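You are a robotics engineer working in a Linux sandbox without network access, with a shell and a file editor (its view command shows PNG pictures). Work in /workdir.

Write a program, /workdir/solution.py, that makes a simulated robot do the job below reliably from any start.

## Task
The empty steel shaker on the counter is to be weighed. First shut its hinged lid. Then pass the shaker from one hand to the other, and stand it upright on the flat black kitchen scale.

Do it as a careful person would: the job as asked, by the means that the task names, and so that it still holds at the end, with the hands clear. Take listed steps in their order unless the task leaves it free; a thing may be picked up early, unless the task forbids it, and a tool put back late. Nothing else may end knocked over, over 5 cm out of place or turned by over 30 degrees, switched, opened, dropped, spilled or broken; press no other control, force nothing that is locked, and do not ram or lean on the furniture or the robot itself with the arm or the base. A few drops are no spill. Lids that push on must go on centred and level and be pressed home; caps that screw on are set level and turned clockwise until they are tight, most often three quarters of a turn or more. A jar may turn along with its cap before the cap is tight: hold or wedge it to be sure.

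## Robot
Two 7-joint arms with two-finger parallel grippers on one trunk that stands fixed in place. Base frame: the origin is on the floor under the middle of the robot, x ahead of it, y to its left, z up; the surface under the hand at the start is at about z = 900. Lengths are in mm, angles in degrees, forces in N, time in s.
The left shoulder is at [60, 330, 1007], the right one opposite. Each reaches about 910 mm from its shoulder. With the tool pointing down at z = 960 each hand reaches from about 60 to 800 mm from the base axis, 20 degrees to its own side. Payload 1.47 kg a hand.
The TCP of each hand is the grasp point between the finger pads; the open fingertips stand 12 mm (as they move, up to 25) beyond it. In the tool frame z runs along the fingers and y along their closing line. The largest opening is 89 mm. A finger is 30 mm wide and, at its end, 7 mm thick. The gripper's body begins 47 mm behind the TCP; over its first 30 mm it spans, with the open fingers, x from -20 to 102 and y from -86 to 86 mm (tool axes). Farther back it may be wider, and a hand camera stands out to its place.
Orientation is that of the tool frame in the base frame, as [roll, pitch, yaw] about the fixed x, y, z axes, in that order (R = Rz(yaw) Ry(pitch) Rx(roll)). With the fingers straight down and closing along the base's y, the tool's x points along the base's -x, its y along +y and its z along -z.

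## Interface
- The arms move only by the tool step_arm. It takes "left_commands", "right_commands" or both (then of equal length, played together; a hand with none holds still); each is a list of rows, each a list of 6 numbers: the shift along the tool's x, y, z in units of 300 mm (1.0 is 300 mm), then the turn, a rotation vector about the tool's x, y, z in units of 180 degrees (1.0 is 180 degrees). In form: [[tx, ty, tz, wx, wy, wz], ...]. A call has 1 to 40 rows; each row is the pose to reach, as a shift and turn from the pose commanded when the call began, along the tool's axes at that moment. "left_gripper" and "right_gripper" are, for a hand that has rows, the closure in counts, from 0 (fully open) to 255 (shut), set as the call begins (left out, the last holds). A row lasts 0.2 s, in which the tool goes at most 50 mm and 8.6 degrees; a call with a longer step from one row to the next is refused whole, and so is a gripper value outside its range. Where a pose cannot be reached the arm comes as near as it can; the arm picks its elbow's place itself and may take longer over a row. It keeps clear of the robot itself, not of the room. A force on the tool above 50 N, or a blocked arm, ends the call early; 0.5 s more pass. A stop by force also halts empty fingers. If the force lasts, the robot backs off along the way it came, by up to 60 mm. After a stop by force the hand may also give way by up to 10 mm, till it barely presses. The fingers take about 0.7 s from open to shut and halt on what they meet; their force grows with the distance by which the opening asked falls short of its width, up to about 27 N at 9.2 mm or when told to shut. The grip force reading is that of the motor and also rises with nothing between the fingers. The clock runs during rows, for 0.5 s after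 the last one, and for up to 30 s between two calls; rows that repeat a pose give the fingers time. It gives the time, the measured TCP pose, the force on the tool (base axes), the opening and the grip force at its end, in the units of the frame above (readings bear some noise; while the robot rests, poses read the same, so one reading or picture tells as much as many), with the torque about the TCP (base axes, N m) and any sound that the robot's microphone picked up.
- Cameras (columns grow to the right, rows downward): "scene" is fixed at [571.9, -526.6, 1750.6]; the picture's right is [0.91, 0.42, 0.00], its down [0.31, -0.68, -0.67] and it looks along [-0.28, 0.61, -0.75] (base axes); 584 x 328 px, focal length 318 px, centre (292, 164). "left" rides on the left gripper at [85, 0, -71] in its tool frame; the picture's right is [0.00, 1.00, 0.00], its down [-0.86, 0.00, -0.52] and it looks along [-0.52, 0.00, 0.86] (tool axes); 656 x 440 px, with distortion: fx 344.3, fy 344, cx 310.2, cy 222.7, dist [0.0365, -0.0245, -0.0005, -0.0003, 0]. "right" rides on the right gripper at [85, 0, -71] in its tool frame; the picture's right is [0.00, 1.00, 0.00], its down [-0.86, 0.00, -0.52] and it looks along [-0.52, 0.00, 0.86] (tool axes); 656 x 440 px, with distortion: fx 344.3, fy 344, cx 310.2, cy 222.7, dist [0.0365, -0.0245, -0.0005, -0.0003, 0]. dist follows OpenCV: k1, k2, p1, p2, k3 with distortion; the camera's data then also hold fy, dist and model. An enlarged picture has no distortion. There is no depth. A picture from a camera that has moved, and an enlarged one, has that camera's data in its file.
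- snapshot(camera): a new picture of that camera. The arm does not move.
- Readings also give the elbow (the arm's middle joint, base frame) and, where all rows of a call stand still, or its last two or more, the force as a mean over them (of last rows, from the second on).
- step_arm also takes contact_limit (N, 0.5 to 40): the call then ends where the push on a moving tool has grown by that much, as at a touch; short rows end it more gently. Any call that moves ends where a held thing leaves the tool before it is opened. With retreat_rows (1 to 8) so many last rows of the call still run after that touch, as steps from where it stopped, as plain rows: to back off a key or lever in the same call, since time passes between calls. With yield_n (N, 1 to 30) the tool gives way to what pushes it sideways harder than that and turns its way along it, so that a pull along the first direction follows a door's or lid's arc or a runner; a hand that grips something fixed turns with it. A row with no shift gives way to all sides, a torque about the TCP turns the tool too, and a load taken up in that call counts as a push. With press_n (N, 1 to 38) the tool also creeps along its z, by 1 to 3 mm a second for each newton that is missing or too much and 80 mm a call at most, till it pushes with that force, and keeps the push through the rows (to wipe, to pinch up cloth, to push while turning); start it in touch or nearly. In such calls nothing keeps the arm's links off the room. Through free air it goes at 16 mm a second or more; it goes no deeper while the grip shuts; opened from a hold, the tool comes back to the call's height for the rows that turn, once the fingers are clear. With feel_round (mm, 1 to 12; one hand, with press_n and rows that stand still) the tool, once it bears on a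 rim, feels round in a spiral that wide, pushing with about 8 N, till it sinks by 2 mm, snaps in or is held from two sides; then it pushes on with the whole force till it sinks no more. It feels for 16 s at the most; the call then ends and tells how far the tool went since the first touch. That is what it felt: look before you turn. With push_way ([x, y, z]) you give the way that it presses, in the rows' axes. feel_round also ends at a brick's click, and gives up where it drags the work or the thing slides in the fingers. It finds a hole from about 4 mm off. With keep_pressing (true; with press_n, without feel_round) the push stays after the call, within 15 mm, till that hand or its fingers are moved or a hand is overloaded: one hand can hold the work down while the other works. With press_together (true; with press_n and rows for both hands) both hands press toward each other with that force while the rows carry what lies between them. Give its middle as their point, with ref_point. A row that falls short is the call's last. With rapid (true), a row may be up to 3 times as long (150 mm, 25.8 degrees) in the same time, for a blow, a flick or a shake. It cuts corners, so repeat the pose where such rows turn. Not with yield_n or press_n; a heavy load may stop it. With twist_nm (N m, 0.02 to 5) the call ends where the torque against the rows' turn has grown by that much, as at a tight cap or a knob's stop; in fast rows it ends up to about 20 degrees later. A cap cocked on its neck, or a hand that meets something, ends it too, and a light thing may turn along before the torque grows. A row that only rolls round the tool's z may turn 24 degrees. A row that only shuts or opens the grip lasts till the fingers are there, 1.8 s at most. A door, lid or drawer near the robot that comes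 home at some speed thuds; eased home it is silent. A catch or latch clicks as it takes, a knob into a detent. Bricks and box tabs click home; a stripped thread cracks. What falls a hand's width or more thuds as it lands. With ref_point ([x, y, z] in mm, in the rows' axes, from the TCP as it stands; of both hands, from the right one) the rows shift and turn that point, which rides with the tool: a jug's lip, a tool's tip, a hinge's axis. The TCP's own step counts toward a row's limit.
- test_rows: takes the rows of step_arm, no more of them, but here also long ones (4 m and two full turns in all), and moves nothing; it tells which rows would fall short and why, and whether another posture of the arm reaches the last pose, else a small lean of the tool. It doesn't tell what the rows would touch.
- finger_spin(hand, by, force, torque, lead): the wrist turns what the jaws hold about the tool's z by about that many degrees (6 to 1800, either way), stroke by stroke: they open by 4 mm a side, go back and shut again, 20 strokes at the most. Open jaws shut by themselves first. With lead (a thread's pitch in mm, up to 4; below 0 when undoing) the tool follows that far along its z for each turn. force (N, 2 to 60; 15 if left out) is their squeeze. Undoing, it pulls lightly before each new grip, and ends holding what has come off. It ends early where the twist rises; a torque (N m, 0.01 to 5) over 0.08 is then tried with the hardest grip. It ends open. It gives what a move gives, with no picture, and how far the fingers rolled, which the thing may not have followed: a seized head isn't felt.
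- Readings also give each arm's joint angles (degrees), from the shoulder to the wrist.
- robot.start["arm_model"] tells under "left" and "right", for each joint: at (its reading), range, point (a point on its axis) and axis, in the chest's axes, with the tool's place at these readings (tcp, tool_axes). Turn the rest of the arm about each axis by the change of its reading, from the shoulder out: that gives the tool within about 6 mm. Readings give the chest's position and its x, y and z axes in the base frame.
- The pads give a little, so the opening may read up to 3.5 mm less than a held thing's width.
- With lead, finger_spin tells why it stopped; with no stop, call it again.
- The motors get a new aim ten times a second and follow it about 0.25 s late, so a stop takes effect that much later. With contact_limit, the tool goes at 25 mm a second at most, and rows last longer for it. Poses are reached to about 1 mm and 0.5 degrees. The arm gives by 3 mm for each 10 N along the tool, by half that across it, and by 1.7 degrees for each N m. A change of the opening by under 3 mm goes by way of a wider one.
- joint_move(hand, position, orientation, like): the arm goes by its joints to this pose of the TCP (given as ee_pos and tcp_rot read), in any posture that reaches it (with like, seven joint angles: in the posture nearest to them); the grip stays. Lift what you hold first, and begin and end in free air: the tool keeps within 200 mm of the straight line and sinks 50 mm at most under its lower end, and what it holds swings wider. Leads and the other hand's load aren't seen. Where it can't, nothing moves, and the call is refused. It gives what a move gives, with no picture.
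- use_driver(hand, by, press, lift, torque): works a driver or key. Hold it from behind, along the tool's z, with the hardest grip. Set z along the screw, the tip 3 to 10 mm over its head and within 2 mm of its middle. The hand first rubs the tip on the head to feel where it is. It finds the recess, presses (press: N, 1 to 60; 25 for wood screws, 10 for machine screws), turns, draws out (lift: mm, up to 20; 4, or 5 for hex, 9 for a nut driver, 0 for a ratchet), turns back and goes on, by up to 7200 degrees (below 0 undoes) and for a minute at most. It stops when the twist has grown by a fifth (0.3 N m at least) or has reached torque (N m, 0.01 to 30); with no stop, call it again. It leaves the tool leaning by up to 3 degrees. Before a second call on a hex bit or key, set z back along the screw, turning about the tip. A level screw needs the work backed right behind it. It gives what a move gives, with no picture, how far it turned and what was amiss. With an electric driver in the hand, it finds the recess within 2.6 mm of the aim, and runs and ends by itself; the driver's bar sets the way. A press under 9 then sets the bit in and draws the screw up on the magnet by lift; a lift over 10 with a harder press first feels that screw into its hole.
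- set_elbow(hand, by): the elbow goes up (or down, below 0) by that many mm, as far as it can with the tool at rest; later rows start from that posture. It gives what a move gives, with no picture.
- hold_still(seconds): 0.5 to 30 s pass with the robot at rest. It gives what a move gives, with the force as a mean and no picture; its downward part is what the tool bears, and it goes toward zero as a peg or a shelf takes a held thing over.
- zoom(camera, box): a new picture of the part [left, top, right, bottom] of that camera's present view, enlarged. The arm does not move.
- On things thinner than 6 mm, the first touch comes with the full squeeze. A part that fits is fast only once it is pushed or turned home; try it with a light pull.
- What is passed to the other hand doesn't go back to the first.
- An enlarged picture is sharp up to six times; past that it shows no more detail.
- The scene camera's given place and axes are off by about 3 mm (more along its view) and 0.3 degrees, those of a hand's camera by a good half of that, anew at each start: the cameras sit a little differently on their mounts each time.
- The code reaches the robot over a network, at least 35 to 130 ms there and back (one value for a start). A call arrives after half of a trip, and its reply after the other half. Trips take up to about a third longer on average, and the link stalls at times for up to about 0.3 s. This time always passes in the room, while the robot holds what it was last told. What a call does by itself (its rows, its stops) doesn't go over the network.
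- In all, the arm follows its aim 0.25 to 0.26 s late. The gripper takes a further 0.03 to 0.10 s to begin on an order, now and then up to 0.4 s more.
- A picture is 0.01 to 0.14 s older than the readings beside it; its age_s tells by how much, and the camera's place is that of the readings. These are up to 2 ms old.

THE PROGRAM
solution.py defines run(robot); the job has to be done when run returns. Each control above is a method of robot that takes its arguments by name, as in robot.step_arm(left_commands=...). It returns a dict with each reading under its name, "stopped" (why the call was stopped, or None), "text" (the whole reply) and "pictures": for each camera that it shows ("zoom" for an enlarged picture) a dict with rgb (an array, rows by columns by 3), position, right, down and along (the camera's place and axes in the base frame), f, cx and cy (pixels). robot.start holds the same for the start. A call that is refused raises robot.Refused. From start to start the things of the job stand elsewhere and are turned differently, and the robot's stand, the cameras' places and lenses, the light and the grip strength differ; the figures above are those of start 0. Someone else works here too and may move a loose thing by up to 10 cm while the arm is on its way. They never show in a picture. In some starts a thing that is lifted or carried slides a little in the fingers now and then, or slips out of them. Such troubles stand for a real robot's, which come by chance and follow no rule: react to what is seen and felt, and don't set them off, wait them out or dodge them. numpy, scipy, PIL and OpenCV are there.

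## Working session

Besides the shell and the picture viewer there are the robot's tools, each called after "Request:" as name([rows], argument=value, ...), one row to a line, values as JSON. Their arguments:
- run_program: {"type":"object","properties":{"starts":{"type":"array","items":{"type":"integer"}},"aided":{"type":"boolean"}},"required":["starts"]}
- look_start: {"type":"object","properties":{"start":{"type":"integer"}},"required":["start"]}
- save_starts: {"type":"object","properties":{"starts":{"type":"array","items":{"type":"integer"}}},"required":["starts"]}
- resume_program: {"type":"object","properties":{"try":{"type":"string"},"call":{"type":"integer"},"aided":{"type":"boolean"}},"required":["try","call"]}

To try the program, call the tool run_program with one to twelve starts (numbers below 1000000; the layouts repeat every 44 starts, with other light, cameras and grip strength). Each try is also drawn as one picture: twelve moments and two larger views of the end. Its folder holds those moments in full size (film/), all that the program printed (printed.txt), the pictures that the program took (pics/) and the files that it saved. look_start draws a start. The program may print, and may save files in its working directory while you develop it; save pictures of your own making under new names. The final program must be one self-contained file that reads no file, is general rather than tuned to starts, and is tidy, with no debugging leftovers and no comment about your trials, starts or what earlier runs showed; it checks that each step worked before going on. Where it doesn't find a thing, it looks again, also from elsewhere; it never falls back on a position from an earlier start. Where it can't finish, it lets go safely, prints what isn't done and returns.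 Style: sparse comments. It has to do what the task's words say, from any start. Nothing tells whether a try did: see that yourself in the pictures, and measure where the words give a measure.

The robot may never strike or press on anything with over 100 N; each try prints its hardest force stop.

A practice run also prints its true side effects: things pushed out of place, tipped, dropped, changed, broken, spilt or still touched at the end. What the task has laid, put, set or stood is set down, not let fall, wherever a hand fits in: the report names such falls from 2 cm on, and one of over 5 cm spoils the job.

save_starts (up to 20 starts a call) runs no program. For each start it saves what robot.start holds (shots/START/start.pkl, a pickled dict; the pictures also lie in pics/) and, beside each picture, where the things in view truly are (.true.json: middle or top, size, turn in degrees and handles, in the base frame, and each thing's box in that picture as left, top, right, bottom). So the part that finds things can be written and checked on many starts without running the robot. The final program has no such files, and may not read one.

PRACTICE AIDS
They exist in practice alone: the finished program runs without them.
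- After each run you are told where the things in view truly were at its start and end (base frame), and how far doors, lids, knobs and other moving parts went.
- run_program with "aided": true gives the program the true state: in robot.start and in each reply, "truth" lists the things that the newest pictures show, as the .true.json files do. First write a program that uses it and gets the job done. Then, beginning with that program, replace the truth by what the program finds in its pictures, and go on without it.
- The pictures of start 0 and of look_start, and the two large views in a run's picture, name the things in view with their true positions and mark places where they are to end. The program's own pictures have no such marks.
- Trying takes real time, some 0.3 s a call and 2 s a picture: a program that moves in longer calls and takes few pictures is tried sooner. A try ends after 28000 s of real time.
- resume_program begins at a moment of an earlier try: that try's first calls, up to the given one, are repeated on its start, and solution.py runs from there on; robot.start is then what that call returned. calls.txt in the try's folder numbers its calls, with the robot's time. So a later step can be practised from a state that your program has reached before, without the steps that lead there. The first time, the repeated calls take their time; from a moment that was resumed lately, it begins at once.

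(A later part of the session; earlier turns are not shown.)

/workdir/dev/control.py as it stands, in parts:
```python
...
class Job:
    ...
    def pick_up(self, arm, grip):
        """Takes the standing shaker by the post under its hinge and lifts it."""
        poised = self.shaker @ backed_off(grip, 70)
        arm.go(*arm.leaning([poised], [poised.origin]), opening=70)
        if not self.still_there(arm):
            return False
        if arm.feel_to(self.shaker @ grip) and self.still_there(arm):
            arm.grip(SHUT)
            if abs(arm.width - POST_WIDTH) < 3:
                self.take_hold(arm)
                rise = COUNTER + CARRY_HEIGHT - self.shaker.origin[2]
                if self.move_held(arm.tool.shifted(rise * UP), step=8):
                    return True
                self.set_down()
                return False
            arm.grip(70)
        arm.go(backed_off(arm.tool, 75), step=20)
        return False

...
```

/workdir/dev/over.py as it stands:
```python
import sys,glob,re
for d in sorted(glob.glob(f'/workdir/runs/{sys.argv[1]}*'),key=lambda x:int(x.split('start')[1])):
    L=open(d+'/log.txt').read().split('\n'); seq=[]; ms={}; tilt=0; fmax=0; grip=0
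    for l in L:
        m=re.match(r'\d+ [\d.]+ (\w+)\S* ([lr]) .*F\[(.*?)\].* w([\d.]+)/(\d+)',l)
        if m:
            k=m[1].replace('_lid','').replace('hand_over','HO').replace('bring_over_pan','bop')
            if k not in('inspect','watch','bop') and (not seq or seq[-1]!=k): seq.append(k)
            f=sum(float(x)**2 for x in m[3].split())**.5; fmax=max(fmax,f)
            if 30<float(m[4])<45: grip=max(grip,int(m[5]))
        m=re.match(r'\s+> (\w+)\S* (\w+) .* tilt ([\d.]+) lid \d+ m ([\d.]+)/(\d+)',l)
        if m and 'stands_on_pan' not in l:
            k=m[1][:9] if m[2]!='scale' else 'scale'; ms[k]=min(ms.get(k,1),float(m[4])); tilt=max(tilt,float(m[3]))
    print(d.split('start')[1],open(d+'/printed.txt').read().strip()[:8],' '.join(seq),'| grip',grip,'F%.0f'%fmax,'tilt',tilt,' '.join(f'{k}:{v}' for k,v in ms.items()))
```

```bash
cd /workdir; python3 dev/over.py 018 | sed 's/HO reach_round HO/HO/; s/Done: th tip press ease_home press//; s/pick_up/pk/g; s/set_down/sd/g; s/[a-z_]*:0\././g'; python3 - <<'EOF'
import glob,re
rows=[]
for d in sorted(glob.glob('runs/018_*')):
    L=[l for l in open(d+'/log.txt') if re.match(r'\d+ [\d.]+ ease_home<',l)]
    g=lambda l:(int(re.search(r'\[\S+ \S+ (\S+)\]',l)[1]),re.search(r'F\[\S+ \S+ (\S+)\]',l)[1])
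    print(len(L),*g(L[-2]),'->',*g(L[-1]),'STOP' if 'limit at' in L[-1] else '',end=' | ')
EOF
```

```text
48  pk carry sd pk carry HO sd pk carry sd | grip 22 F11 tilt 20.8 .86 .87 .79 .7 .82
50  pk carry sd pk carry HO carry sd | grip 22 F11 tilt 10.9 .79 .78 .8 .29 .81
61  pk carry sd pk carry sd pk carry HO sd pk carry sd | grip 29 F11 tilt 5.5 .77 .87 .79 .78 .74
63  pk carry HO carry sd | grip 28 F10 tilt 3.9 .81 .8 .86 .94 .82
64  pk carry HO carry sd | grip 27 F11 tilt 2.8 .79 .82 .81 .87 .77
67  pk carry sd pk carry HO carry sd | grip 26 F11 tilt 11.9 .84 .85 .81 .9 .81
71  pk carry sd pk carry sd pk carry HO carry sd | grip 22 F11 tilt 11.7 .84 .82 .8 .93 .77
73  pk carry sd pk carry sd pk carry HO carry sd | grip 26 F11 tilt 2.0 .87 .84 .84 .93 .44
93  pk carry HO carry sd | grip 21 F11 tilt 2.9 .81 .78 .81 .96 .83
97  pk carry sd pk carry HO sd pk carry sd | grip 22 F11 tilt 21.0 .68 .63 .83 .73 .75
100  pk carry HO carry sd | grip 28 F10 tilt 1.0 .82 .69 .83 .9 .82
104  pk sd pk carry HO carry sd | grip 28 F10 tilt 2.0 .82 .84 .77 .92 .8
17 1062 10 -> 1056 3  | 16 1062 8 -> 1056 3  | 18 1062 10 -> 1057 2  | 13 1062 8 -> 1056 2  | 13 1062 9 -> 1057 0  | 15 1062 8 -> 1056 1  | 16 1061 10 -> 1057 1  | 19 1062 9 -> 1056 2  | 11 1062 8 -> 1057 1  | 14 1062 9 -> 1057 1  | 12 1061 9 -> 1056 -0  | 16 1062 9 -> 1056 3  | 
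```

```bash
cd /workdir; cat dev/build.sh; dev/build.sh; wc -l solution.py; grep -n "open(\|pickle\|truth\|savez\|imwrite\|debug" solution.py; cat runs/018_start73/log.txt | head -120
```

```text
#!/bin/sh
cd /workdir/dev; cat vision.py control.py "$@" > ../solution.py; python3 -c "import sys; sys.path.insert(0,'/workdir'); import solution"
945 solution.py
    > survey<work search_shaker 3 [425.1 220.0 900.0] yaw -32.3 tilt 0.0 lid 100 m 0.87/684 
    > survey<work scale 3 [506.8 -245.8 918.0] yaw 0.2 tilt 0.0 lid 0 m 0.84/436 
1 14.2 watch<work r [457 -435 1191] [-88 10 0] F[1 0 0] T0.04 w88.8/0 [6 -6 -24 86 7 103 71] 
2 14.9 watch<work r [458 -436 1190] [-90 10 -0] F[-0 0 -0] T0.04 w88.8/0 [6 -6 -24 86 7 103 73] 
3 23.6 inspect<shut_lid l [371 232 1220] [92 -0 0] F[-0 1 0] T0.01 w88.9/0 [-14 -24 21 96 8 107 100] 
4 26.0 inspect<shut_lid l [395 239 1200] [148 0 0] F[1 -1 -1] T0.01 w88.9/0 [-26 -23 29 97 11 103 151] 
    > find_shaker<inspect search_shaker 1 [423.8 219.7 900.0] yaw -32.6 tilt 0.0 lid 100 m 0.87/299 
6 28.5 tip_lid<shut_lid l [496 172 1200] [147 -0 0] F[1 0 -1] T0.02 w0.0/18 [-21 5 45 74 -3 103 170] 
7 35.7 tip_lid<shut_lid l [412 229 1122] [147 -0 -0] F[-1 -1 0] T0.02 w0.0/17 [-24 -25 30 112 12 90 151] 
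8 37.2 tip_lid<shut_lid l [403 233 1201] [147 -0 -0] F[-0 0 -1] T0.04 w0.0/17 [-25 -21 29 96 11 103 152] 
9 38.4 inspect<shut_lid l [393 239 1200] [147 0 0] F[0 -0 -1] T0.03 w88.8/0 [-25 -24 28 98 11 103 151] 
    > find_shaker<inspect search_shaker 1 [424.0 220.7 900.0] yaw -30.5 tilt 0.0 lid 7 m 0.84/244 
11 40.8 press_lid<shut_lid l [358 260 1086] [149 -0 -0] F[-1 1 -0] T0.07 w0.0/21 [-22 -38 24 127 15 88 146] 
12 43.3 press_lid<shut_lid l [358 259 1067] [150 0 -0] F[-0 0 1] T0.03 w0.0/21 [-22 -39 25 130 15 86 146] STOP  the force on the tool changed by as much as was a
13 44.3 ease_home<press_lid l [359 259 1067] [150 0 -0] F[-1 -0 3] T0.03 w0.0/21 [-22 -38 25 130 15 85 146] 
14 45.3 ease_home<press_lid l [359 259 1067] [149 0 -0] F[-1 -2 4] T0.07 w0.0/20 [-22 -38 25 130 15 85 146] 
15 46.2 ease_home<press_lid l [359 259 1066] [149 0 -0] F[-1 -1 4] T0.11 w0.0/20 [-22 -39 25 131 15 85 146] 
16 47.2 ease_home<press_lid l [359 259 1066] [150 0 -0] F[-2 -1 7] T0.04 w0.0/20 [-22 -39 25 131 15 85 146] 
17 48.2 ease_home<press_lid l [359 259 1066] [149 0 -0] F[-1 -2 6] T0.08 w0.0/20 [-22 -39 25 131 16 85 146] 
18 49.2 ease_home<press_lid l [358 259 1066] [150 0 -1] F[-0 -2 7] T0.11 w0.0/20 [-22 -39 25 131 16 85 146] 
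19 50.2 ease_home<press_lid l [359 259 1065] [150 0 -1] F[-1 0 9] T0.10 w0.0/20 [-22 -39 25 131 16 85 146] 
20 51.2 ease_home<press_lid l [359 259 1065] [149 0 -0] F[-3 -2 10] T0.12 w0.0/20 [-22 -39 25 131 16 85 146] 
21 52.2 ease_home<press_lid l [359 259 1064] [149 -0 -0] F[-3 -1 9] T0.11 w0.0/20 [-22 -39 25 131 16 85 146] 
22 53.2 ease_home<press_lid l [359 259 1063] [150 0 -0] F[-4 0 9] T0.09 w0.0/20 [-22 -39 25 131 16 84 146] 
23 54.1 ease_home<press_lid l [359 259 1063] [150 0 -1] F[-1 1 10] T0.11 w0.0/19 [-22 -39 25 132 16 84 146] 
24 55.1 ease_home<press_lid l [359 259 1062] [150 0 -1] F[-1 0 9] T0.09 w0.0/20 [-22 -39 25 132 16 84 146] 
25 56.1 ease_home<press_lid l [359 259 1062] [150 0 -1] F[-1 1 9] T0.12 w0.0/20 [-22 -39 25 132 16 84 146] 
26 57.1 ease_home<press_lid l [359 259 1057] [150 0 -0] F[-0 -0 1] T0.01 w0.0/22 [-22 -39 26 132 16 84 146]  heard: click
27 58.5 press_lid<shut_lid l [358 261 1126] [150 0 -0] F[-0 0 -0] T0.04 w0.0/21 [-24 -36 24 119 14 94 147] 
28 59.9 inspect<press_lid l [392 238 1135] [150 0 0] F[-1 1 -0] T0.05 w88.8/0 [-25 -28 28 112 13 94 151] 
    > find_shaker<inspect search_shaker 1 [423.9 220.1 900.0] yaw -31.4 tilt 0.0 lid 0 m 0.89/227 
30 62.4 pick_up<pass_shaker l [453 202 1080] [149 -0 -0] F[0 -0 -0] T0.04 w69.5/0 [-26 -17 37 112 10 82 157] 
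    > still_there<pick_up refine 1 [425.2 219.6 900.0] yaw -31.4 tilt 0.0 lid 0 m 0.93/104 
32 66.3 pick_up<pass_shaker l [455 202 1010] [149 -0 0] F[1 -1 1] T0.03 w69.5/0 [-25 -16 39 122 10 71 158] 
    > still_there<pick_up refine 1 [425.2 219.3 900.0] yaw -32.6 tilt 0.0 lid 0 m 0.96/72 
34 67.7 pick_up<pass_shaker l [455 202 1011] [148 -0 0] F[-0 -1 -0] T0.18 w31.7/26 [-25 -16 39 122 10 71 158] 
35 69.9 pick_up<pass_shaker l [454 203 1052] [149 -0 -0] F[-0 -0 -10] T0.21 w31.7/26 [-25 -17 37 116 11 77 157] 
    > find_scale<pass_shaker scale 1 [507.7 -242.8 918.0] yaw -0.1 tilt 0.0 lid 0 m 0.98/164 
37 75.3 carry<pass_shaker l [472 98 1057] [122 0 0] F[-1 0 0] T0.03 w33.4/0 [-18 -1 47 103 1 78 150] STOP  the force on the tool changed by as much as was a
38 76.5 watch<pass_shaker r [459 -433 1191] [-90 10 -0] F[-1 0 0] T0.02 w88.8/0 [6 -6 -24 86 7 103 74] 
    > check_hold<pass_shaker track_shaker 2 [450.7 133.2 901.9] yaw -59.8 tilt 0.3 lid 0 m 0.81/334 
41 78.5 set_down<pass_shaker l [471 97 1055] [122 -0 0] F[1 -2 -0] T0.11 w30.4/26 [-18 -2 46 104 2 78 150] STOP  the force on the tool changed by as much as was a
42 79.7 set_down<pass_shaker l [470 99 1055] [122 0 0] F[0 -0 -0] T0.03 w89.0/0 [-18 -2 46 104 2 78 150] 
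43 81.7 set_down<pass_shaker l [471 100 1135] [122 -0 0] F[0 1 -0] T0.04 w89.0/0 [-17 1 46 89 -0 91 152] 
44 83.2 inspect<pass_shaker l [433 165 1135] [120 -0 0] F[1 -0 0] T0.06 w89.0/0 [-20 -16 36 102 9 91 136] 
    > find_shaker<inspect search_shaker 1 [449.2 132.7 900.0] yaw -60.0 tilt 0.0 lid 0 m 0.91/232 
46 85.4 pick_up<pass_shaker l [465 103 1080] [120 0 -0] F[0 -0 0] T0.02 w70.1/0 [-18 -4 45 102 3 81 147] 
    > still_there<pick_up refine 1 [449.6 132.6 900.0] yaw -58.8 tilt 0.0 lid 0 m 0.94/97 
48 89.2 pick_up<pass_shaker l [468 105 1010] [121 0 0] F[-0 -0 0] T0.05 w70.1/0 [-17 -3 45 112 2 70 149] 
49 90.4 pick_up<pass_shaker l [467 104 1010] [121 -0 0] F[0 -0 0] T0.04 w70.1/0 [-17 -3 45 112 3 70 148] 
    > still_there<pick_up refine 1 [449.3 132.5 900.0] yaw -59.6 tilt 0.0 lid 0 m 0.97/73 
51 91.8 pick_up<pass_shaker l [467 104 1011] [121 -0 0] F[0 1 1] T0.20 w32.0/26 [-17 -3 45 112 3 70 148] 
52 94.0 pick_up<pass_shaker l [466 104 1052] [121 -0 -0] F[1 0 -10] T0.23 w32.0/26 [-17 -4 44 106 4 76 148] 
    > find_scale<pass_shaker scale 1 [507.6 -243.4 918.0] yaw -0.0 tilt 0.0 lid 0 m 0.96/164 
54 98.2 carry<pass_shaker l [482 29 1057] [103 0 0] F[-2 -1 -2] T0.04 w40.2/0 [-8 12 48 92 -8 81 145] STOP  the force on the tool changed by as much as was a
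55 99.3 watch<pass_shaker r [459 -433 1191] [-90 10 -0] F[0 0 0] T0.01 w88.8/0 [6 -6 -24 86 7 103 74] 
    > check_hold<pass_shaker track_shaker 2 [472.6 63.8 901.1] yaw -77.8 tilt 2.0 lid 0 m 0.44/354 
58 101.2 set_down<pass_shaker l [480 29 1056] [103 0 0] F[-2 -2 -0] T0.09 w32.1/26 [-8 11 48 93 -8 80 144] STOP  the force on the tool changed by as much as was a
59 102.3 set_down<pass_shaker l [480 29 1056] [103 0 0] F[-2 -2 -0] T0.10 w32.1/25 [-8 11 48 93 -8 80 145] STOP  the force on the tool changed by as much as was a
60 103.6 set_down<pass_shaker l [480 29 1056] [103 0 0] F[-2 -3 0] T0.09 w31.5/26 [-8 11 48 93 -8 80 144] STOP  the force on the tool changed by as much as was a
61 104.7 set_down<pass_shaker l [481 31 1056] [103 -0 0] F[-1 0 1] T0.01 w88.8/0 [-8 11 48 93 -8 80 144] 
62 106.7 set_down<pass_shaker l [482 32 1136] [103 -0 0] F[-0 -0 -1] T0.03 w88.8/0 [-4 14 47 76 -10 94 145] 
63 108.1 inspect<pass_shaker l [466 97 1134] [102 -0 0] F[0 -0 -1] T0.04 w88.8/0 [-14 -0 43 90 0 91 132] 
    > find_shaker<inspect search_shaker 1 [463.5 66.1 900.0] yaw -68.2 tilt 0.0 lid 0 m 0.87/231 
65 110.1 pick_up<pass_shaker l [476 35 1081] [111 0 -0] F[0 0 0] T0.03 w70.0/0 [-6 9 46 90 -7 83 152] 
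    > still_there<pick_up refine 1 [463.5 65.8 900.0] yaw -67.7 tilt 0.0 lid 0 m 0.94/101 
67 114.1 pick_up<pass_shaker l [478 34 1010] [112 -0 -0] F[-0 -1 -0] T0.02 w70.0/0 [-6 9 45 102 -6 72 152] 
68 115.2 pick_up<pass_shaker l [475 35 1010] [112 -0 -0] F[-0 -1 -0] T0.04 w70.0/0 [-7 8 45 102 -6 71 152] 
    > still_there<pick_up refine 1 [463.6 65.9 900.0] yaw -68.1 tilt 0.0 lid 0 m 0.97/72 
70 116.6 pick_up<pass_shaker l [477 35 1011] [112 -0 -0] F[2 0 2] T0.07 w31.8/26 [-6 8 45 102 -6 72 152] 
71 118.8 pick_up<pass_shaker l [475 35 1051] [112 -0 -0] F[-0 0 -9] T0.26 w31.8/26 [-6 8 44 96 -5 78 152] 
    > find_scale<pass_shaker scale 1 [507.6 -243.5 918.0] yaw -0.1 tilt 0.0 lid 0 m 0.96/164 
73 121.9 carry<pass_shaker l [490 -18 1054] [90 -0 0] F[1 1 -10] T0.20 w31.8/26 [-1 21 50 83 -16 83 140] 
    > check_hold<hand_over track_shaker 2 [488.5 15.6 944.4] yaw -90.0 tilt 0.6 lid 0 m 0.88/271 
76 125.8 hand_over<pass_shaker r [490 -79 1046] [-90 42 1] F[-0 1 0] T0.04 w88.8/0 [20 -6 -5 120 46 63 84] 
    > check_hold<hand_over track_shaker 2 [488.2 17.3 944.2] yaw -89.6 tilt 0.6 lid 0 m 0.92/241 
79 130.3 reach_round<hand_over r [488 -26 991] [-90 43 0] F[-0 -2 0] T0.05 w88.8/0 [24 -0 -1 123 53 53 80] 
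80 131.5 reach_round<hand_over r [489 -28 990] [-90 43 0] F[-0 -0 0] T0.04 w88.8/0 [23 0 -1 123 52 53 80] 
    > check_hold<reach_round track_shaker 2 [488.3 16.0 944.4] yaw -89.4 tilt 0.3 lid 0 m 0.94/163 
83 133.9 hand_over<pass_shaker r [489 -28 990] [-90 43 0] F[2 -1 0] T0.09 w42.3/26 [23 0 -1 123 52 52 80] 
    > check_hold<hand_over track_shaker 2 [487.9 18.0 944.9] yaw -89.4 tilt 0.3 lid 0 m 0.98/115 
86 135.8 hand_over<pass_shaker l [490 -18 1054] [90 -0 0] F[0 -1 1] T0.04 w69.5/0 [-1 21 50 83 -16 83 140] 
87 137.6 hand_over<pass_shaker l [490 -16 1128] [90 -0 0] F[-0 0 0] T0.04 w69.5/0 [6 24 48 66 -18 97 140] 
88 139.3 watch<place l [460 89 1190] [90 -10 -0] F[-0 0 1] T0.04 w88.9/0 [-19 -3 43 84 11 94 116] 
    > check_hold<bring_over_pan track_shaker 2 [487.7 17.7 940.7] yaw -89.5 tilt 0.9 lid 0 m 0.79/287 
91 141.2 bring_over_pan<place r [489 -28 988] [-90 43 -0] F[0 0 -4] T0.35 w42.3/26 [23 -0 -1 123 54 52 79] 
92 152.3 carry<bring_over_pan r [508 -290 986] [-90 43 -0] F[-0 0 -4] T0.30 w42.3/26 [4 2 -19 119 43 78 59] 
    > check_hold<bring_over_pan track_shaker 2 [507.5 -244.2 940.5] yaw -89.9 tilt 0.7 lid 0 m 0.78/300 
    > find_scale<bring_over_pan scale 1 [506.6 -247.3 918.0] yaw 0.6 tilt 0.0 lid 0 m 0.96/144 
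96 157.0 set_down<place r [509 -289 965] [-90 43 -0] F[-0 0 1] T0.09 w42.3/26 [4 3 -19 120 44 75 56] STOP  the force on the tool changed by as much as was a
97 158.2 set_down<place r [508 -290 964] [-90 44 -0] F[-1 0 0] T0.03 w88.8/0 [4 3 -19 120 45 76 56] 
98 160.2 set_down<place r [508 -346 1022] [-90 43 -0] F[-0 1 -0] T0.03 w88.8/0 [-0 3 -23 111 41 87 57] 
99 162.4 watch<stands_on_pan r [476 -434 1209] [-90 10 0] F[0 0 1] T0.05 w88.8/0 [1 -0 -20 77 10 107 73] 
    > find_shaker<stands_on_pan search_shaker 2 [508.2 -239.8 900.0] yaw -90.6 tilt 0.0 lid 0 m 0.59/624 
    > find_shaker<stands_on_pan search_shaker 2 [507.9 -242.1 918.0] yaw -90.4 tilt 0.0 lid 0 m 0.81/623 
    > find_shaker<stands_on_pan track_shaker 2 [508.0 -242.2 918.8] yaw -90.4 tilt 0.2 lid 0 m 0.82/623 
    > find_scale<stands_on_pan scale 2 [507.3 -245.7 918.0] yaw 0.2 tilt 0.0 lid 0 m 0.92/290 
```

```bash
cd /workdir; sed -n 1,480p solution.py
```

```text
"""Shuts the shaker's lid, passes the shaker from one hand to the other and stands it on the scale.

Both things are found by fitting their outlines to the edges in the pictures. The can is wider
than the grippers open, so it is held by its handle: a low block, and a post up to the hinge.
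Lengths are in mm, angles in degrees and forces in N.
"""
import cv2
import numpy as np
from scipy import ndimage
from scipy.spatial.transform import Rotation as Rot

COUNTER = 900.0
UP = np.array([0.0, 0.0, 1.0])
HANDS = ("left", "right")
CAMERAS = ("scene", *HANDS)
WORK_AREA = ((220.0, 720.0), (-480.0, 680.0))

# Shaker frame: origin under the middle of the can, x toward the handle, z up.
# Round parts are (radius, foot, top), square ones two opposite corners.
CAN = (45.2, 0.0, 121.7)
LID = (47.0, 120.7, 128.0)
BLOCK = ((49.0, -20.3, 2.5), (96.7, 20.3, 73.8))
POST = ((48.0, -15.5, 73.8), (69.7, 15.5, 128.3))
STRAP = ((-6.0, -14.5, 130.0), (62.5, 14.5, 139.4))
HINGE = np.array([59.0, 0.0, 135.0])
SHAKER_MIDDLE = np.array([26.0, 0.0, 0.0])
LID_OPEN, LID_AJAR, LID_ON_CATCH = 100.0, 80.0, 7.0

# Scale frame: origin under its middle, x away from the display, z up.
SCALE = (110.0, 85.0, 18.0)
SCALE_CORNER = 18.0
DISPLAY = ((-101.0, -30.0, 18.0), (-73.0, 30.0, 18.0))
PAN = np.array([18.0, 0.0, 18.0])


# ---------------------------------------------------------------- geometry

def wrap(angle):
    return (angle + 180.0) % 360.0 - 180.0


def heading(v):
    return np.degrees(np.arctan2(v[1], v[0]))


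def toward(angle):
    return np.array([np.cos(np.radians(angle)), np.sin(np.radians(angle)), 0.0])


def turn(rotvec):
    return Rot.from_rotvec(rotvec, degrees=True).as_matrix()


class Frame:
    def __init__(self, origin, axes):
        self.origin = np.array(origin, float)
        self.axes = axes

    def out(self, points):
        return np.asarray(points, float) @ self.axes.T + self.origin

    def into(self, points):
        return (np.asarray(points, float) - self.origin) @ self.axes

    def __matmul__(self, other):
        return Frame(self.out(other.origin), self.axes @ other.axes)

    def inverse(self):
        return Frame(self.into(np.zeros(3)), self.axes.T)

    def shifted(self, by):
        return Frame(self.origin + by, self.axes)

    @property
    def yaw(self):
        return heading(self.axes[:, 0])

    @property
    def tilt(self):
        return np.degrees(np.arccos(np.clip(self.axes[2, 2], -1, 1)))


def upright(origin, yaw):
    return Frame(origin, turn(yaw * UP))


def about(point, rotvec):
    axes = turn(rotvec)
    return Frame(point - axes @ point, axes)


def slab(start, ray, low, high):
    ray = np.where(np.abs(ray) < 1e-9, 1e-9, ray)
    a, b = (low - start) / ray, (high - start) / ray
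    return np.minimum(a, b), np.maximum(a, b)


def behind_box(points, eye, box, inset=0.6):
    enter, leave = slab(points, eye - points, np.add(box[0], inset), np.subtract(box[1], inset))
    return np.maximum(enter.max(1), 0) < np.minimum(leave.min(1), 1)


def behind_drum(points, eye, drum, inset=0.6):
    radius, foot, top = drum
    ray = eye - points
    a = (ray[:, :2] ** 2).sum(1) + 1e-9
    b = (ray[:, :2] * points[:, :2]).sum(1)
    c = (points[:, :2] ** 2).sum(1) - (radius - inset) ** 2
    root = np.sqrt(np.maximum(b * b - a * c, 0))
    enter, leave = slab(points[:, 2], ray[:, 2], foot + inset, top - inset)
    enter, leave = np.maximum(enter, (-b - root) / a), np.minimum(leave, (-b + root) / a)
    return np.maximum(enter, 0) < np.minimum(leave, 1)


# ---------------------------------------------------------------- outlines
# An outline is an array of rows: a point on an edge, then the edge's direction.

def line(a, b, spacing=4.0):
    a, b = np.array(a, float), np.array(b, float)
    length = np.linalg.norm(b - a)
    t = np.linspace(3.0, length - 3.0, max(int(length / spacing), 2))[:, None]
    way = (b - a) / length
    return np.hstack([a + t * way, np.broadcast_to(way, (len(t), 3))])


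def arc(centre, radius, start=0.0, span=360.0, count=72):
    t = np.radians(start + span * (np.arange(count) + 0.5) / count)
    c, s, zero = np.cos(t), np.sin(t), np.zeros(count)
    return np.hstack([np.add(centre, radius * np.c_[c, s, zero]), np.c_[-s, c, zero]])


def box_edges(box, foot=True, sides=True):
    (x0, y0, z0), (x1, y1, z1) = box
    corners = [(x0, y0), (x1, y0), (x1, y1), (x0, y1)]
    edges = []
    for a, b in zip(corners, corners[1:] + corners[:1]):
        edges.append(line((*a, z1), (*b, z1)))
        if foot:
            edges.append(line((*a, z0), (*b, z0)))
        if sides:
            edges.append(line((*a, z0), (*a, z1)))
    return np.vstack(edges)


def moved(edges, frame):
    return np.hstack([frame.out(edges[:, :3]), edges[:, 3:] @ frame.axes.T])


CAN_EDGES = np.vstack([arc((0, 0, z), CAN[0]) for z in CAN[1:]])
HANDLE_EDGES = np.vstack([box_edges(BLOCK), box_edges(POST, foot=False)])
LID_EDGES = np.vstack([arc((0, 0, z), LID[0]) for z in LID[1:]] + [box_edges(STRAP, False, False)])


def can_outline(eye, lid=None):
    half = np.degrees(np.arccos(min(CAN[0] / np.hypot(*eye[:2]), 1.0)))
    feet = [CAN[0] * toward(heading(eye) + side * half) for side in (-1, 1) if half > 20]
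    edges = np.vstack([CAN_EDGES] + [line(p, p + CAN[2] * UP) for p in feet])
    return edges[~behind_drum(edges[:, :3], eye, CAN, 0.1)]


def shaker_outline(eye, lid):
    swing = about(HINGE, (0, lid, 0))
    edges = np.vstack([can_outline(eye), HANDLE_EDGES, moved(LID_EDGES, swing)])
    points = edges[:, :3]
    hidden = behind_drum(points, eye, CAN) | behind_box(points, eye, BLOCK) | behind_box(points, eye, POST)
    points, eye = swing.into(points), swing.into(eye)
    hidden |= behind_drum(points, eye, LID, 0.1) | behind_box(points, eye, STRAP)
    return edges[~hidden]


def scale_rim(z):
    x, y, r = SCALE[0], SCALE[1], SCALE_CORNER
    half = np.vstack([line((x, r - y, z), (x, y - r, z), 6), arc((x - r, y - r, z), r, 0, 90, 4),
                      line((x - r, y, z), (r - x, y, z), 6), arc((r - x, y - r, z), r, 90, 90, 4)])
    return np.vstack([half, moved(half, upright((0, 0, 0), 180))])


SCALE_TOP, SCALE_FOOT = scale_rim(SCALE[2] - 1), scale_rim(3.0)
DISPLAY_EDGES = box_edges(DISPLAY, False, False)


def scale_outline(eye, lid=None):
    outward = np.cross(SCALE_TOP[:, 3:], UP)
    facing = ((eye - SCALE_TOP[:, :3]) * outward).sum(1) > 0
    return np.vstack([SCALE_TOP[~facing], SCALE_FOOT[facing], DISPLAY_EDGES])


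def finger_outline(eye, lid=None):
    """The fully open fingers as their own hand's camera sees them, in the tool frame."""
    ends = [((-12, 44.45, 10.1), (12, 44.45, 10.1)), ((-14.1, 44.45, 8), (-14.1, 44.45, -22)),
            ((15.05, 43, 10.1), (15.05, 54, 10.1)), ((15.05, 51.9, 12), (15.05, 51.9, -6))]
    return np.vstack([line(*np.multiply(pair, (1, side, 1)), 1.0) for pair in ends for side in (-1, 1)])


# ---------------------------------------------------------------- pictures

def tool_frame(reading, hand):
    axes = Rot.from_euler("xyz", reading[hand + "_tcp_rot"], degrees=True).as_matrix()
    return Frame(reading[hand + "_ee_pos"], axes)


def hand_boxes(reading, camera):
    boxes = []
    for hand in HANDS:
        gap = reading[hand + "_grip_width"] / 2
        tip = 27 - 12 * (gap / 45) ** 2
        parts = [((-17, gap - 1, -60), (17, gap + 16, tip)), ((-17, -gap - 16, -60), (17, 1 - gap, tip)),
                 ((-20, gap, -70), (20, gap + 42, tip - 38)), ((-20, -gap - 42, -70), (20, -gap, tip - 38)),
                 ((-22, -60, -80), (22, 60, -45)), ((-45, -60, -290), (45, 60, -75))]
        if hand != camera:
            parts.append(((40, -24, -115), (105, 24, -55)))
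        boxes.append((tool_frame(reading, hand), parts))
    return boxes


class View:
    """A picture with its camera, its edges and the hands that block it."""
    BINS = 12

    def __init__(self, picture, blocks, correction=0.0):
        self.eye = np.array(picture["position"], float) + correction
        self.axes = np.array([picture[k] for k in ("right", "down", "along")], float).T
        self.focal = np.array([picture["f"], picture.get("fy", picture["f"])], float)
        self.centre = np.array([picture["cx"], picture["cy"]], float) - 0.5
        self.dist = np.array(picture.get("dist", np.zeros(5)), float)
        self.blocks = blocks
        grey = picture["rgb"].astype(np.float32).mean(2)
        self.size = np.array(grey.shape[::-1])
        shade = np.log(cv2.GaussianBlur(grey, (0, 0), 0.9) + 0.25 * np.percentile(grey, 80) + 1)
        self.slope = np.dstack([cv2.Scharr(shade, cv2.CV_32F, *d) / 32 for d in ((1, 0), (0, 1))])
        self.gaps = self._edge_gaps()

    def _edge_gaps(self):
        """For each edge direction, every pixel's distance to the nearest such edge."""
        gx, gy = self.slope[..., 0], self.slope[..., 1]
        edge = cv2.Canny((gx * 1e4).astype(np.int16), (gy * 1e4).astype(np.int16), 120, 250, L2gradient=True) > 0
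        bins = np.arctan2(gy, gx) / np.pi * self.BINS
        maps = []
        for k in range(self.BINS):
            alike = np.abs((bins - k + self.BINS / 2) % self.BINS - self.BINS / 2) < 1.1
            maps.append(cv2.distanceTransform((~(edge & alike)).astype(np.uint8), cv2.DIST_L2, 3))
        return np.minimum(maps, 500)

    def project(self, points):
        local = (points - self.eye) @ self.axes
        depth = np.maximum(local[..., 2], 1.0)
        flat = local[..., :2] / depth[..., None]
        r2 = np.minimum((flat ** 2).sum(-1, keepdims=True), 1.6)
        return flat * (1 + self.dist[0] * r2 + self.dist[1] * r2 ** 2) * self.focal + self.centre, depth

    def inside(self, pixels):
        return ((pixels > 2) & (pixels < self.size - 3)).all(-1)

    def outline(self, shape, frame, lid):
        """The shape's unblocked edge points (base frame) and their normals in the picture."""
        edges = moved(shape(frame.into(self.eye), lid), frame)
        for tool, parts in self.blocks:
            points, eye = tool.into(edges[:, :3]), tool.into(self.eye)
            edges = edges[~np.any([behind_box(points, eye, part, 0) for part in parts], 0)]
        points = edges[:, :3]
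        along = self.project(points + edges[:, 3:])[0] - self.project(points)[0]
        along /= np.linalg.norm(along, axis=1, keepdims=True) + 1e-9
        return points, along[:, ::-1] * (1, -1)

    def support(self, shape, frame, lid, shifts, slack):
        """For each shift: edge points matched, points that match by chance, points in sight."""
        points, normals = self.outline(shape, frame, lid)
        bins = np.round(np.arctan2(normals[:, 1], normals[:, 0]) / np.pi * self.BINS).astype(int)
        pixels, depth = self.project(points + shifts[:, None])
        seen = self.inside(pixels)
        col, row = np.moveaxis(np.clip(np.round(pixels), 0, self.size - 1).astype(int), -1, 0)
        width = np.hypot(slack * self.focal[0] / depth, 1.0)
        hit, chance = (np.exp(-0.5 * (self.gaps[(bins + k) % self.BINS, row, col] / width) ** 2) * seen
                       for k in (0, self.BINS // 2))
        return np.array([hit.sum(1), chance.sum(1), seen.sum(1)])

    def edge_offsets(self, pixels, normals, reach):
        """Distance along each normal to the likeliest edge within reach, and its strength."""
        t = np.linspace(-1, 1, 41)
        probes = (pixels[:, None] + (reach[:, None] * t)[..., None] * normals[:, None]).astype(np.float32)
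        slope = cv2.remap(self.slope, probes[..., 0], probes[..., 1], cv2.INTER_LINEAR)
        across = np.abs((slope * normals[:, None]).sum(-1))
        across *= (across / (np.linalg.norm(slope, axis=-1) + 1e-6)) ** 6
        peak = across >= ndimage.maximum_filter1d(across, 3, axis=1)
        peak[:, [0, -1]] = False
        strength = peak * across ** 2 / (across ** 2 + 0.02 ** 2)
        best = (strength * across ** 0.3 * np.exp(-1.5 * t ** 2)).argmax(1)
        return t[best] * reach, strength[np.arange(len(best)), best]


class Sighting:
    def __init__(self, frame, lid=0.0, match=0.0, seen=0):
        self.frame, self.lid, self.match, self.seen = frame, lid, match, seen


# How far a fit may stray: shift x, y, z (mm) and turn x, y, z (degrees), in the thing's own axes.
STANDING = (30, 30, 0.01, 0.01, 0.01, 30)
HELD = (15, 0.5, 15, 0.3, 15, 0.5)
LOOSE = (20, 20, 20, 10, 15, 20)
UNTURNED = (20, 20, 20, 0.01, 0.01, 0.01)
CAMERA_ERROR = 0.7


def nudged(frame, change):
    return frame @ about(np.array([50.0, 0, 80]), change[3:6]).shifted(change[:3])


def refine(views, shape, guess, freedom, reaches=(9, 7, 5, 4, 3, 2.5, 2)):
    """Fits the outline to the pictures' edges; each camera may sit a little off."""
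    frame, lid = guess.frame, guess.lid
    ranges = np.array([np.linalg.norm(view.eye - frame.origin) for view in views])
    spread = np.r_[freedom, np.repeat(CAMERA_ERROR * np.maximum(ranges / 160, 1), 3)]
    state = np.zeros(len(spread))
    for reach in reaches:
        normal, pull = np.diag(spread ** -2.0), -state / spread ** 2
        matched = seen = 0
        for k, view in enumerate(views):
            own = slice(6 + 3 * k, 9 + 3 * k)
            placed = nudged(frame, state).shifted(state[own])
            points, normals = view.outline(shape, placed, lid)
            pixels, depth = view.project(points)
            keep = view.inside(pixels)
            if keep.sum() < 10:
                continue
            points, normals, pixels = points[keep], normals[keep], pixels[keep]
            per_mm = view.focal[0] / depth[keep]
            span = np.maximum(reach * per_mm, 2.5)
            offset, strength = view.edge_offsets(pixels, normals, span)
            local = placed.into(points)
            jacobian = np.zeros((len(points), len(state)))
            for j in [*range(6), *range(own.start, own.stop)]:
                trial = state.copy()
                trial[j] += 0.1
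                there = nudged(frame, trial).shifted(trial[own]).out(local)
                jacobian[:, j] = ((view.project(there)[0] - pixels) * normals).sum(1) / 0.1
            weight = strength / (1 + (3 * offset / span) ** 2) / (8 * (0.5 + (0.6 * per_mm) ** 2))
            normal += jacobian.T @ (weight[:, None] * jacobian)
            pull += jacobian.T @ (weight * offset)
            matched += ((strength > 0.2) & (np.abs(offset) < np.hypot(1.3 * per_mm, 1.0))).sum()
            seen += len(points)
        state += np.linalg.solve(normal, pull)
    return Sighting(nudged(frame, state), lid, matched / max(seen, 1), seen)


def grid(half, step):
    t = np.arange(-half, half + step / 2, step)
    return np.array([(x, y, 0.0) for x in t for y in t])


def scores(views, shape, frame, lid, shifts, slack):
    hit, chance, seen = sum(view.support(shape, frame, lid, shifts, slack) for view in views)
    return (hit - 0.5 * chance) / (seen + 60)


def best_places(views, shape, guesses, shifts, slack, count, apart):
    """The best distinct poses among the guesses, each tried at all the shifts."""
    table = np.array([scores(views, shape, g.frame, g.lid, shifts, slack) for g in guesses])
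    found = []
    for index in np.argsort(-table, axis=None)[:3000]:
        i, j = np.unravel_index(index, table.shape)
        new = Sighting(guesses[i].frame.shifted(shifts[j]), guesses[i].lid, table[i, j])
        if all(old.lid != new.lid or distance(old.frame, new.frame) > apart for old in found):
            found.append(new)
            if len(found) == count:
                break
    return found


def distance(a, b):
    marks = [(0, 0, 0), (90, 0, 0), (0, 0, 130)]
    return np.linalg.norm(a.out(marks) - b.out(marks), axis=1).max()


def tiles(area, size):
    return [(x, y) for x in np.arange(area[0][0] + size / 2, area[0][1], size)
            for y in np.arange(area[1][0] + size / 2, area[1][1], size)]


def merit(fit):
    return fit.match * fit.seen / (fit.seen + 60)


def best_fit(views, shape, guesses, freedom):
    return max((refine(views, shape, guess, freedom) for guess in guesses), key=merit)


def search_shaker(views, area=WORK_AREA, level=COUNTER, lids=(LID_OPEN, 0.0)):
    cells = [Sighting(upright((x, y, level), 0)) for x, y in tiles(area, 100)]
    cans = best_places(views, can_outline, cells, grid(47.5, 5), 3.5, 5, 20)
    guesses = [Sighting(upright(can.frame.origin, yaw), lid)
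               for can in cans if can.match > 0.6 * cans[0].match for yaw in range(0, 360, 10) for lid in lids]
    guesses = best_places(views, shaker_outline, guesses or cans, grid(4, 4), 3.0, 4, 25)
    return best_fit(views, shaker_outline, guesses, STANDING)


def search_scale(views, area=WORK_AREA):
    cells = [Sighting(upright((x, y, COUNTER), yaw)) for x, y in tiles(area, 168) for yaw in range(-90, 90, 10)]
    rough = best_places(views, scale_outline, cells, grid(77, 14), 8.0, 3, 50)
    guesses = [Sighting(upright(g.frame.origin, g.frame.yaw + flip + d))
               for g in rough for flip in (0, 180) for d in (-4, 0, 4)]
    return best_fit(views, scale_outline, best_places(views, scale_outline, guesses, grid(12, 4), 3.0, 3, 30), STANDING)


def track_shaker(views, frame, freedom=HELD):
    """Finds a shut shaker that may have slid down or swung between the pads."""
    guesses = [Sighting(frame @ about(np.array([60.0, 0, 80]), (0, -swing, 0))) for swing in range(-8, 29, 4)]
    ahead = toward(frame.yaw)
    shifts = np.array([a * ahead + b * UP for a in range(-16, 17, 4) for b in range(-52, 13, 4)])
    guesses = best_places(views, shaker_outline, guesses, shifts, 2.5, 3, 10)
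    return best_fit(views, shaker_outline, guesses + [Sighting(frame)], freedom)


# ---------------------------------------------------------------- arms

OPEN, SHUT = 89.0, 0.0
FINGERTIP = 25.0
WRIST_BACK, WRIST_SIDE, ARM_LENGTH = 247.0, 76.0, 630.0
POINTING_DOWN = np.diag([1.0, -1.0, -1.0])


class Trouble(Exception):
    pass


def lean_and_spin(axes):
    """Splits a tool orientation into a lean off the vertical and the heading of its camera side."""
    hinge = np.cross(-UP, axes[:, 2])
    size = np.linalg.norm(hinge)
    lean = hinge * np.degrees(np.arctan2(size, -axes[2, 2])) / max(size, 1e-9)
    return lean[:2], heading(turn(-lean) @ axes[:, 0])


def tool_at(origin, spin, lean=(0.0, 0.0)):
    return Frame(origin, turn((*lean, 0.0)) @ turn(spin * UP) @ POINTING_DOWN)


def backed_off(tool, by):
    return tool.shifted(-by * tool.axes[:, 2])


def step_row(change):
    return [*change.origin / 300, *Rot.from_matrix(change.axes).as_rotvec() / np.pi]


class Rig:
    def __init__(self, robot):
        self.robot = robot
        self.reading = robot.start
        self.mounts = {hand: self.mount_error(hand) for hand in HANDS}

    def mount_error(self, hand):
        """How far the hand's camera sits from its given place, judged by where it sees the fingers."""
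        tool = tool_frame(self.reading, hand)
        view = View(self.reading["pictures"][hand], [])
        fit = refine([view], finger_outline, Sighting(tool), UNTURNED, (6, 5, 4, 3, 2, 1.5, 1))
        error = -tool.into(fit.frame.origin)
        return error if fit.match > 0.6 and np.linalg.norm(error) < 8 else np.zeros(3)

    def step(self, **order):
        self.reading = self.robot.step_arm(**order)
        return not self.reading["stopped"]

    def view(self, camera, reply):
        correction = tool_frame(self.reading, camera).axes @ self.mounts[camera] if camera in HANDS else 0.0
        return View(reply["pictures"][camera], hand_boxes(self.reading, camera), correction)

    def look(self, *cameras):
        return [self.view(camera, self.robot.snapshot(camera=camera)) for camera in cameras]


class Arm:
    def __init__(self, rig, name):
        self.rig, self.name = rig, name
        self.side = 1 if name == "left" else -1
        model = rig.reading["arm_model"][name]
        self.shoulder = np.add(rig.reading["chest position"], model["point"][0])
        self.roll_sign = -np.sign(np.dot(model["axis"][6], model["tool_axes"][2]))

    @property
    def tool(self):
```

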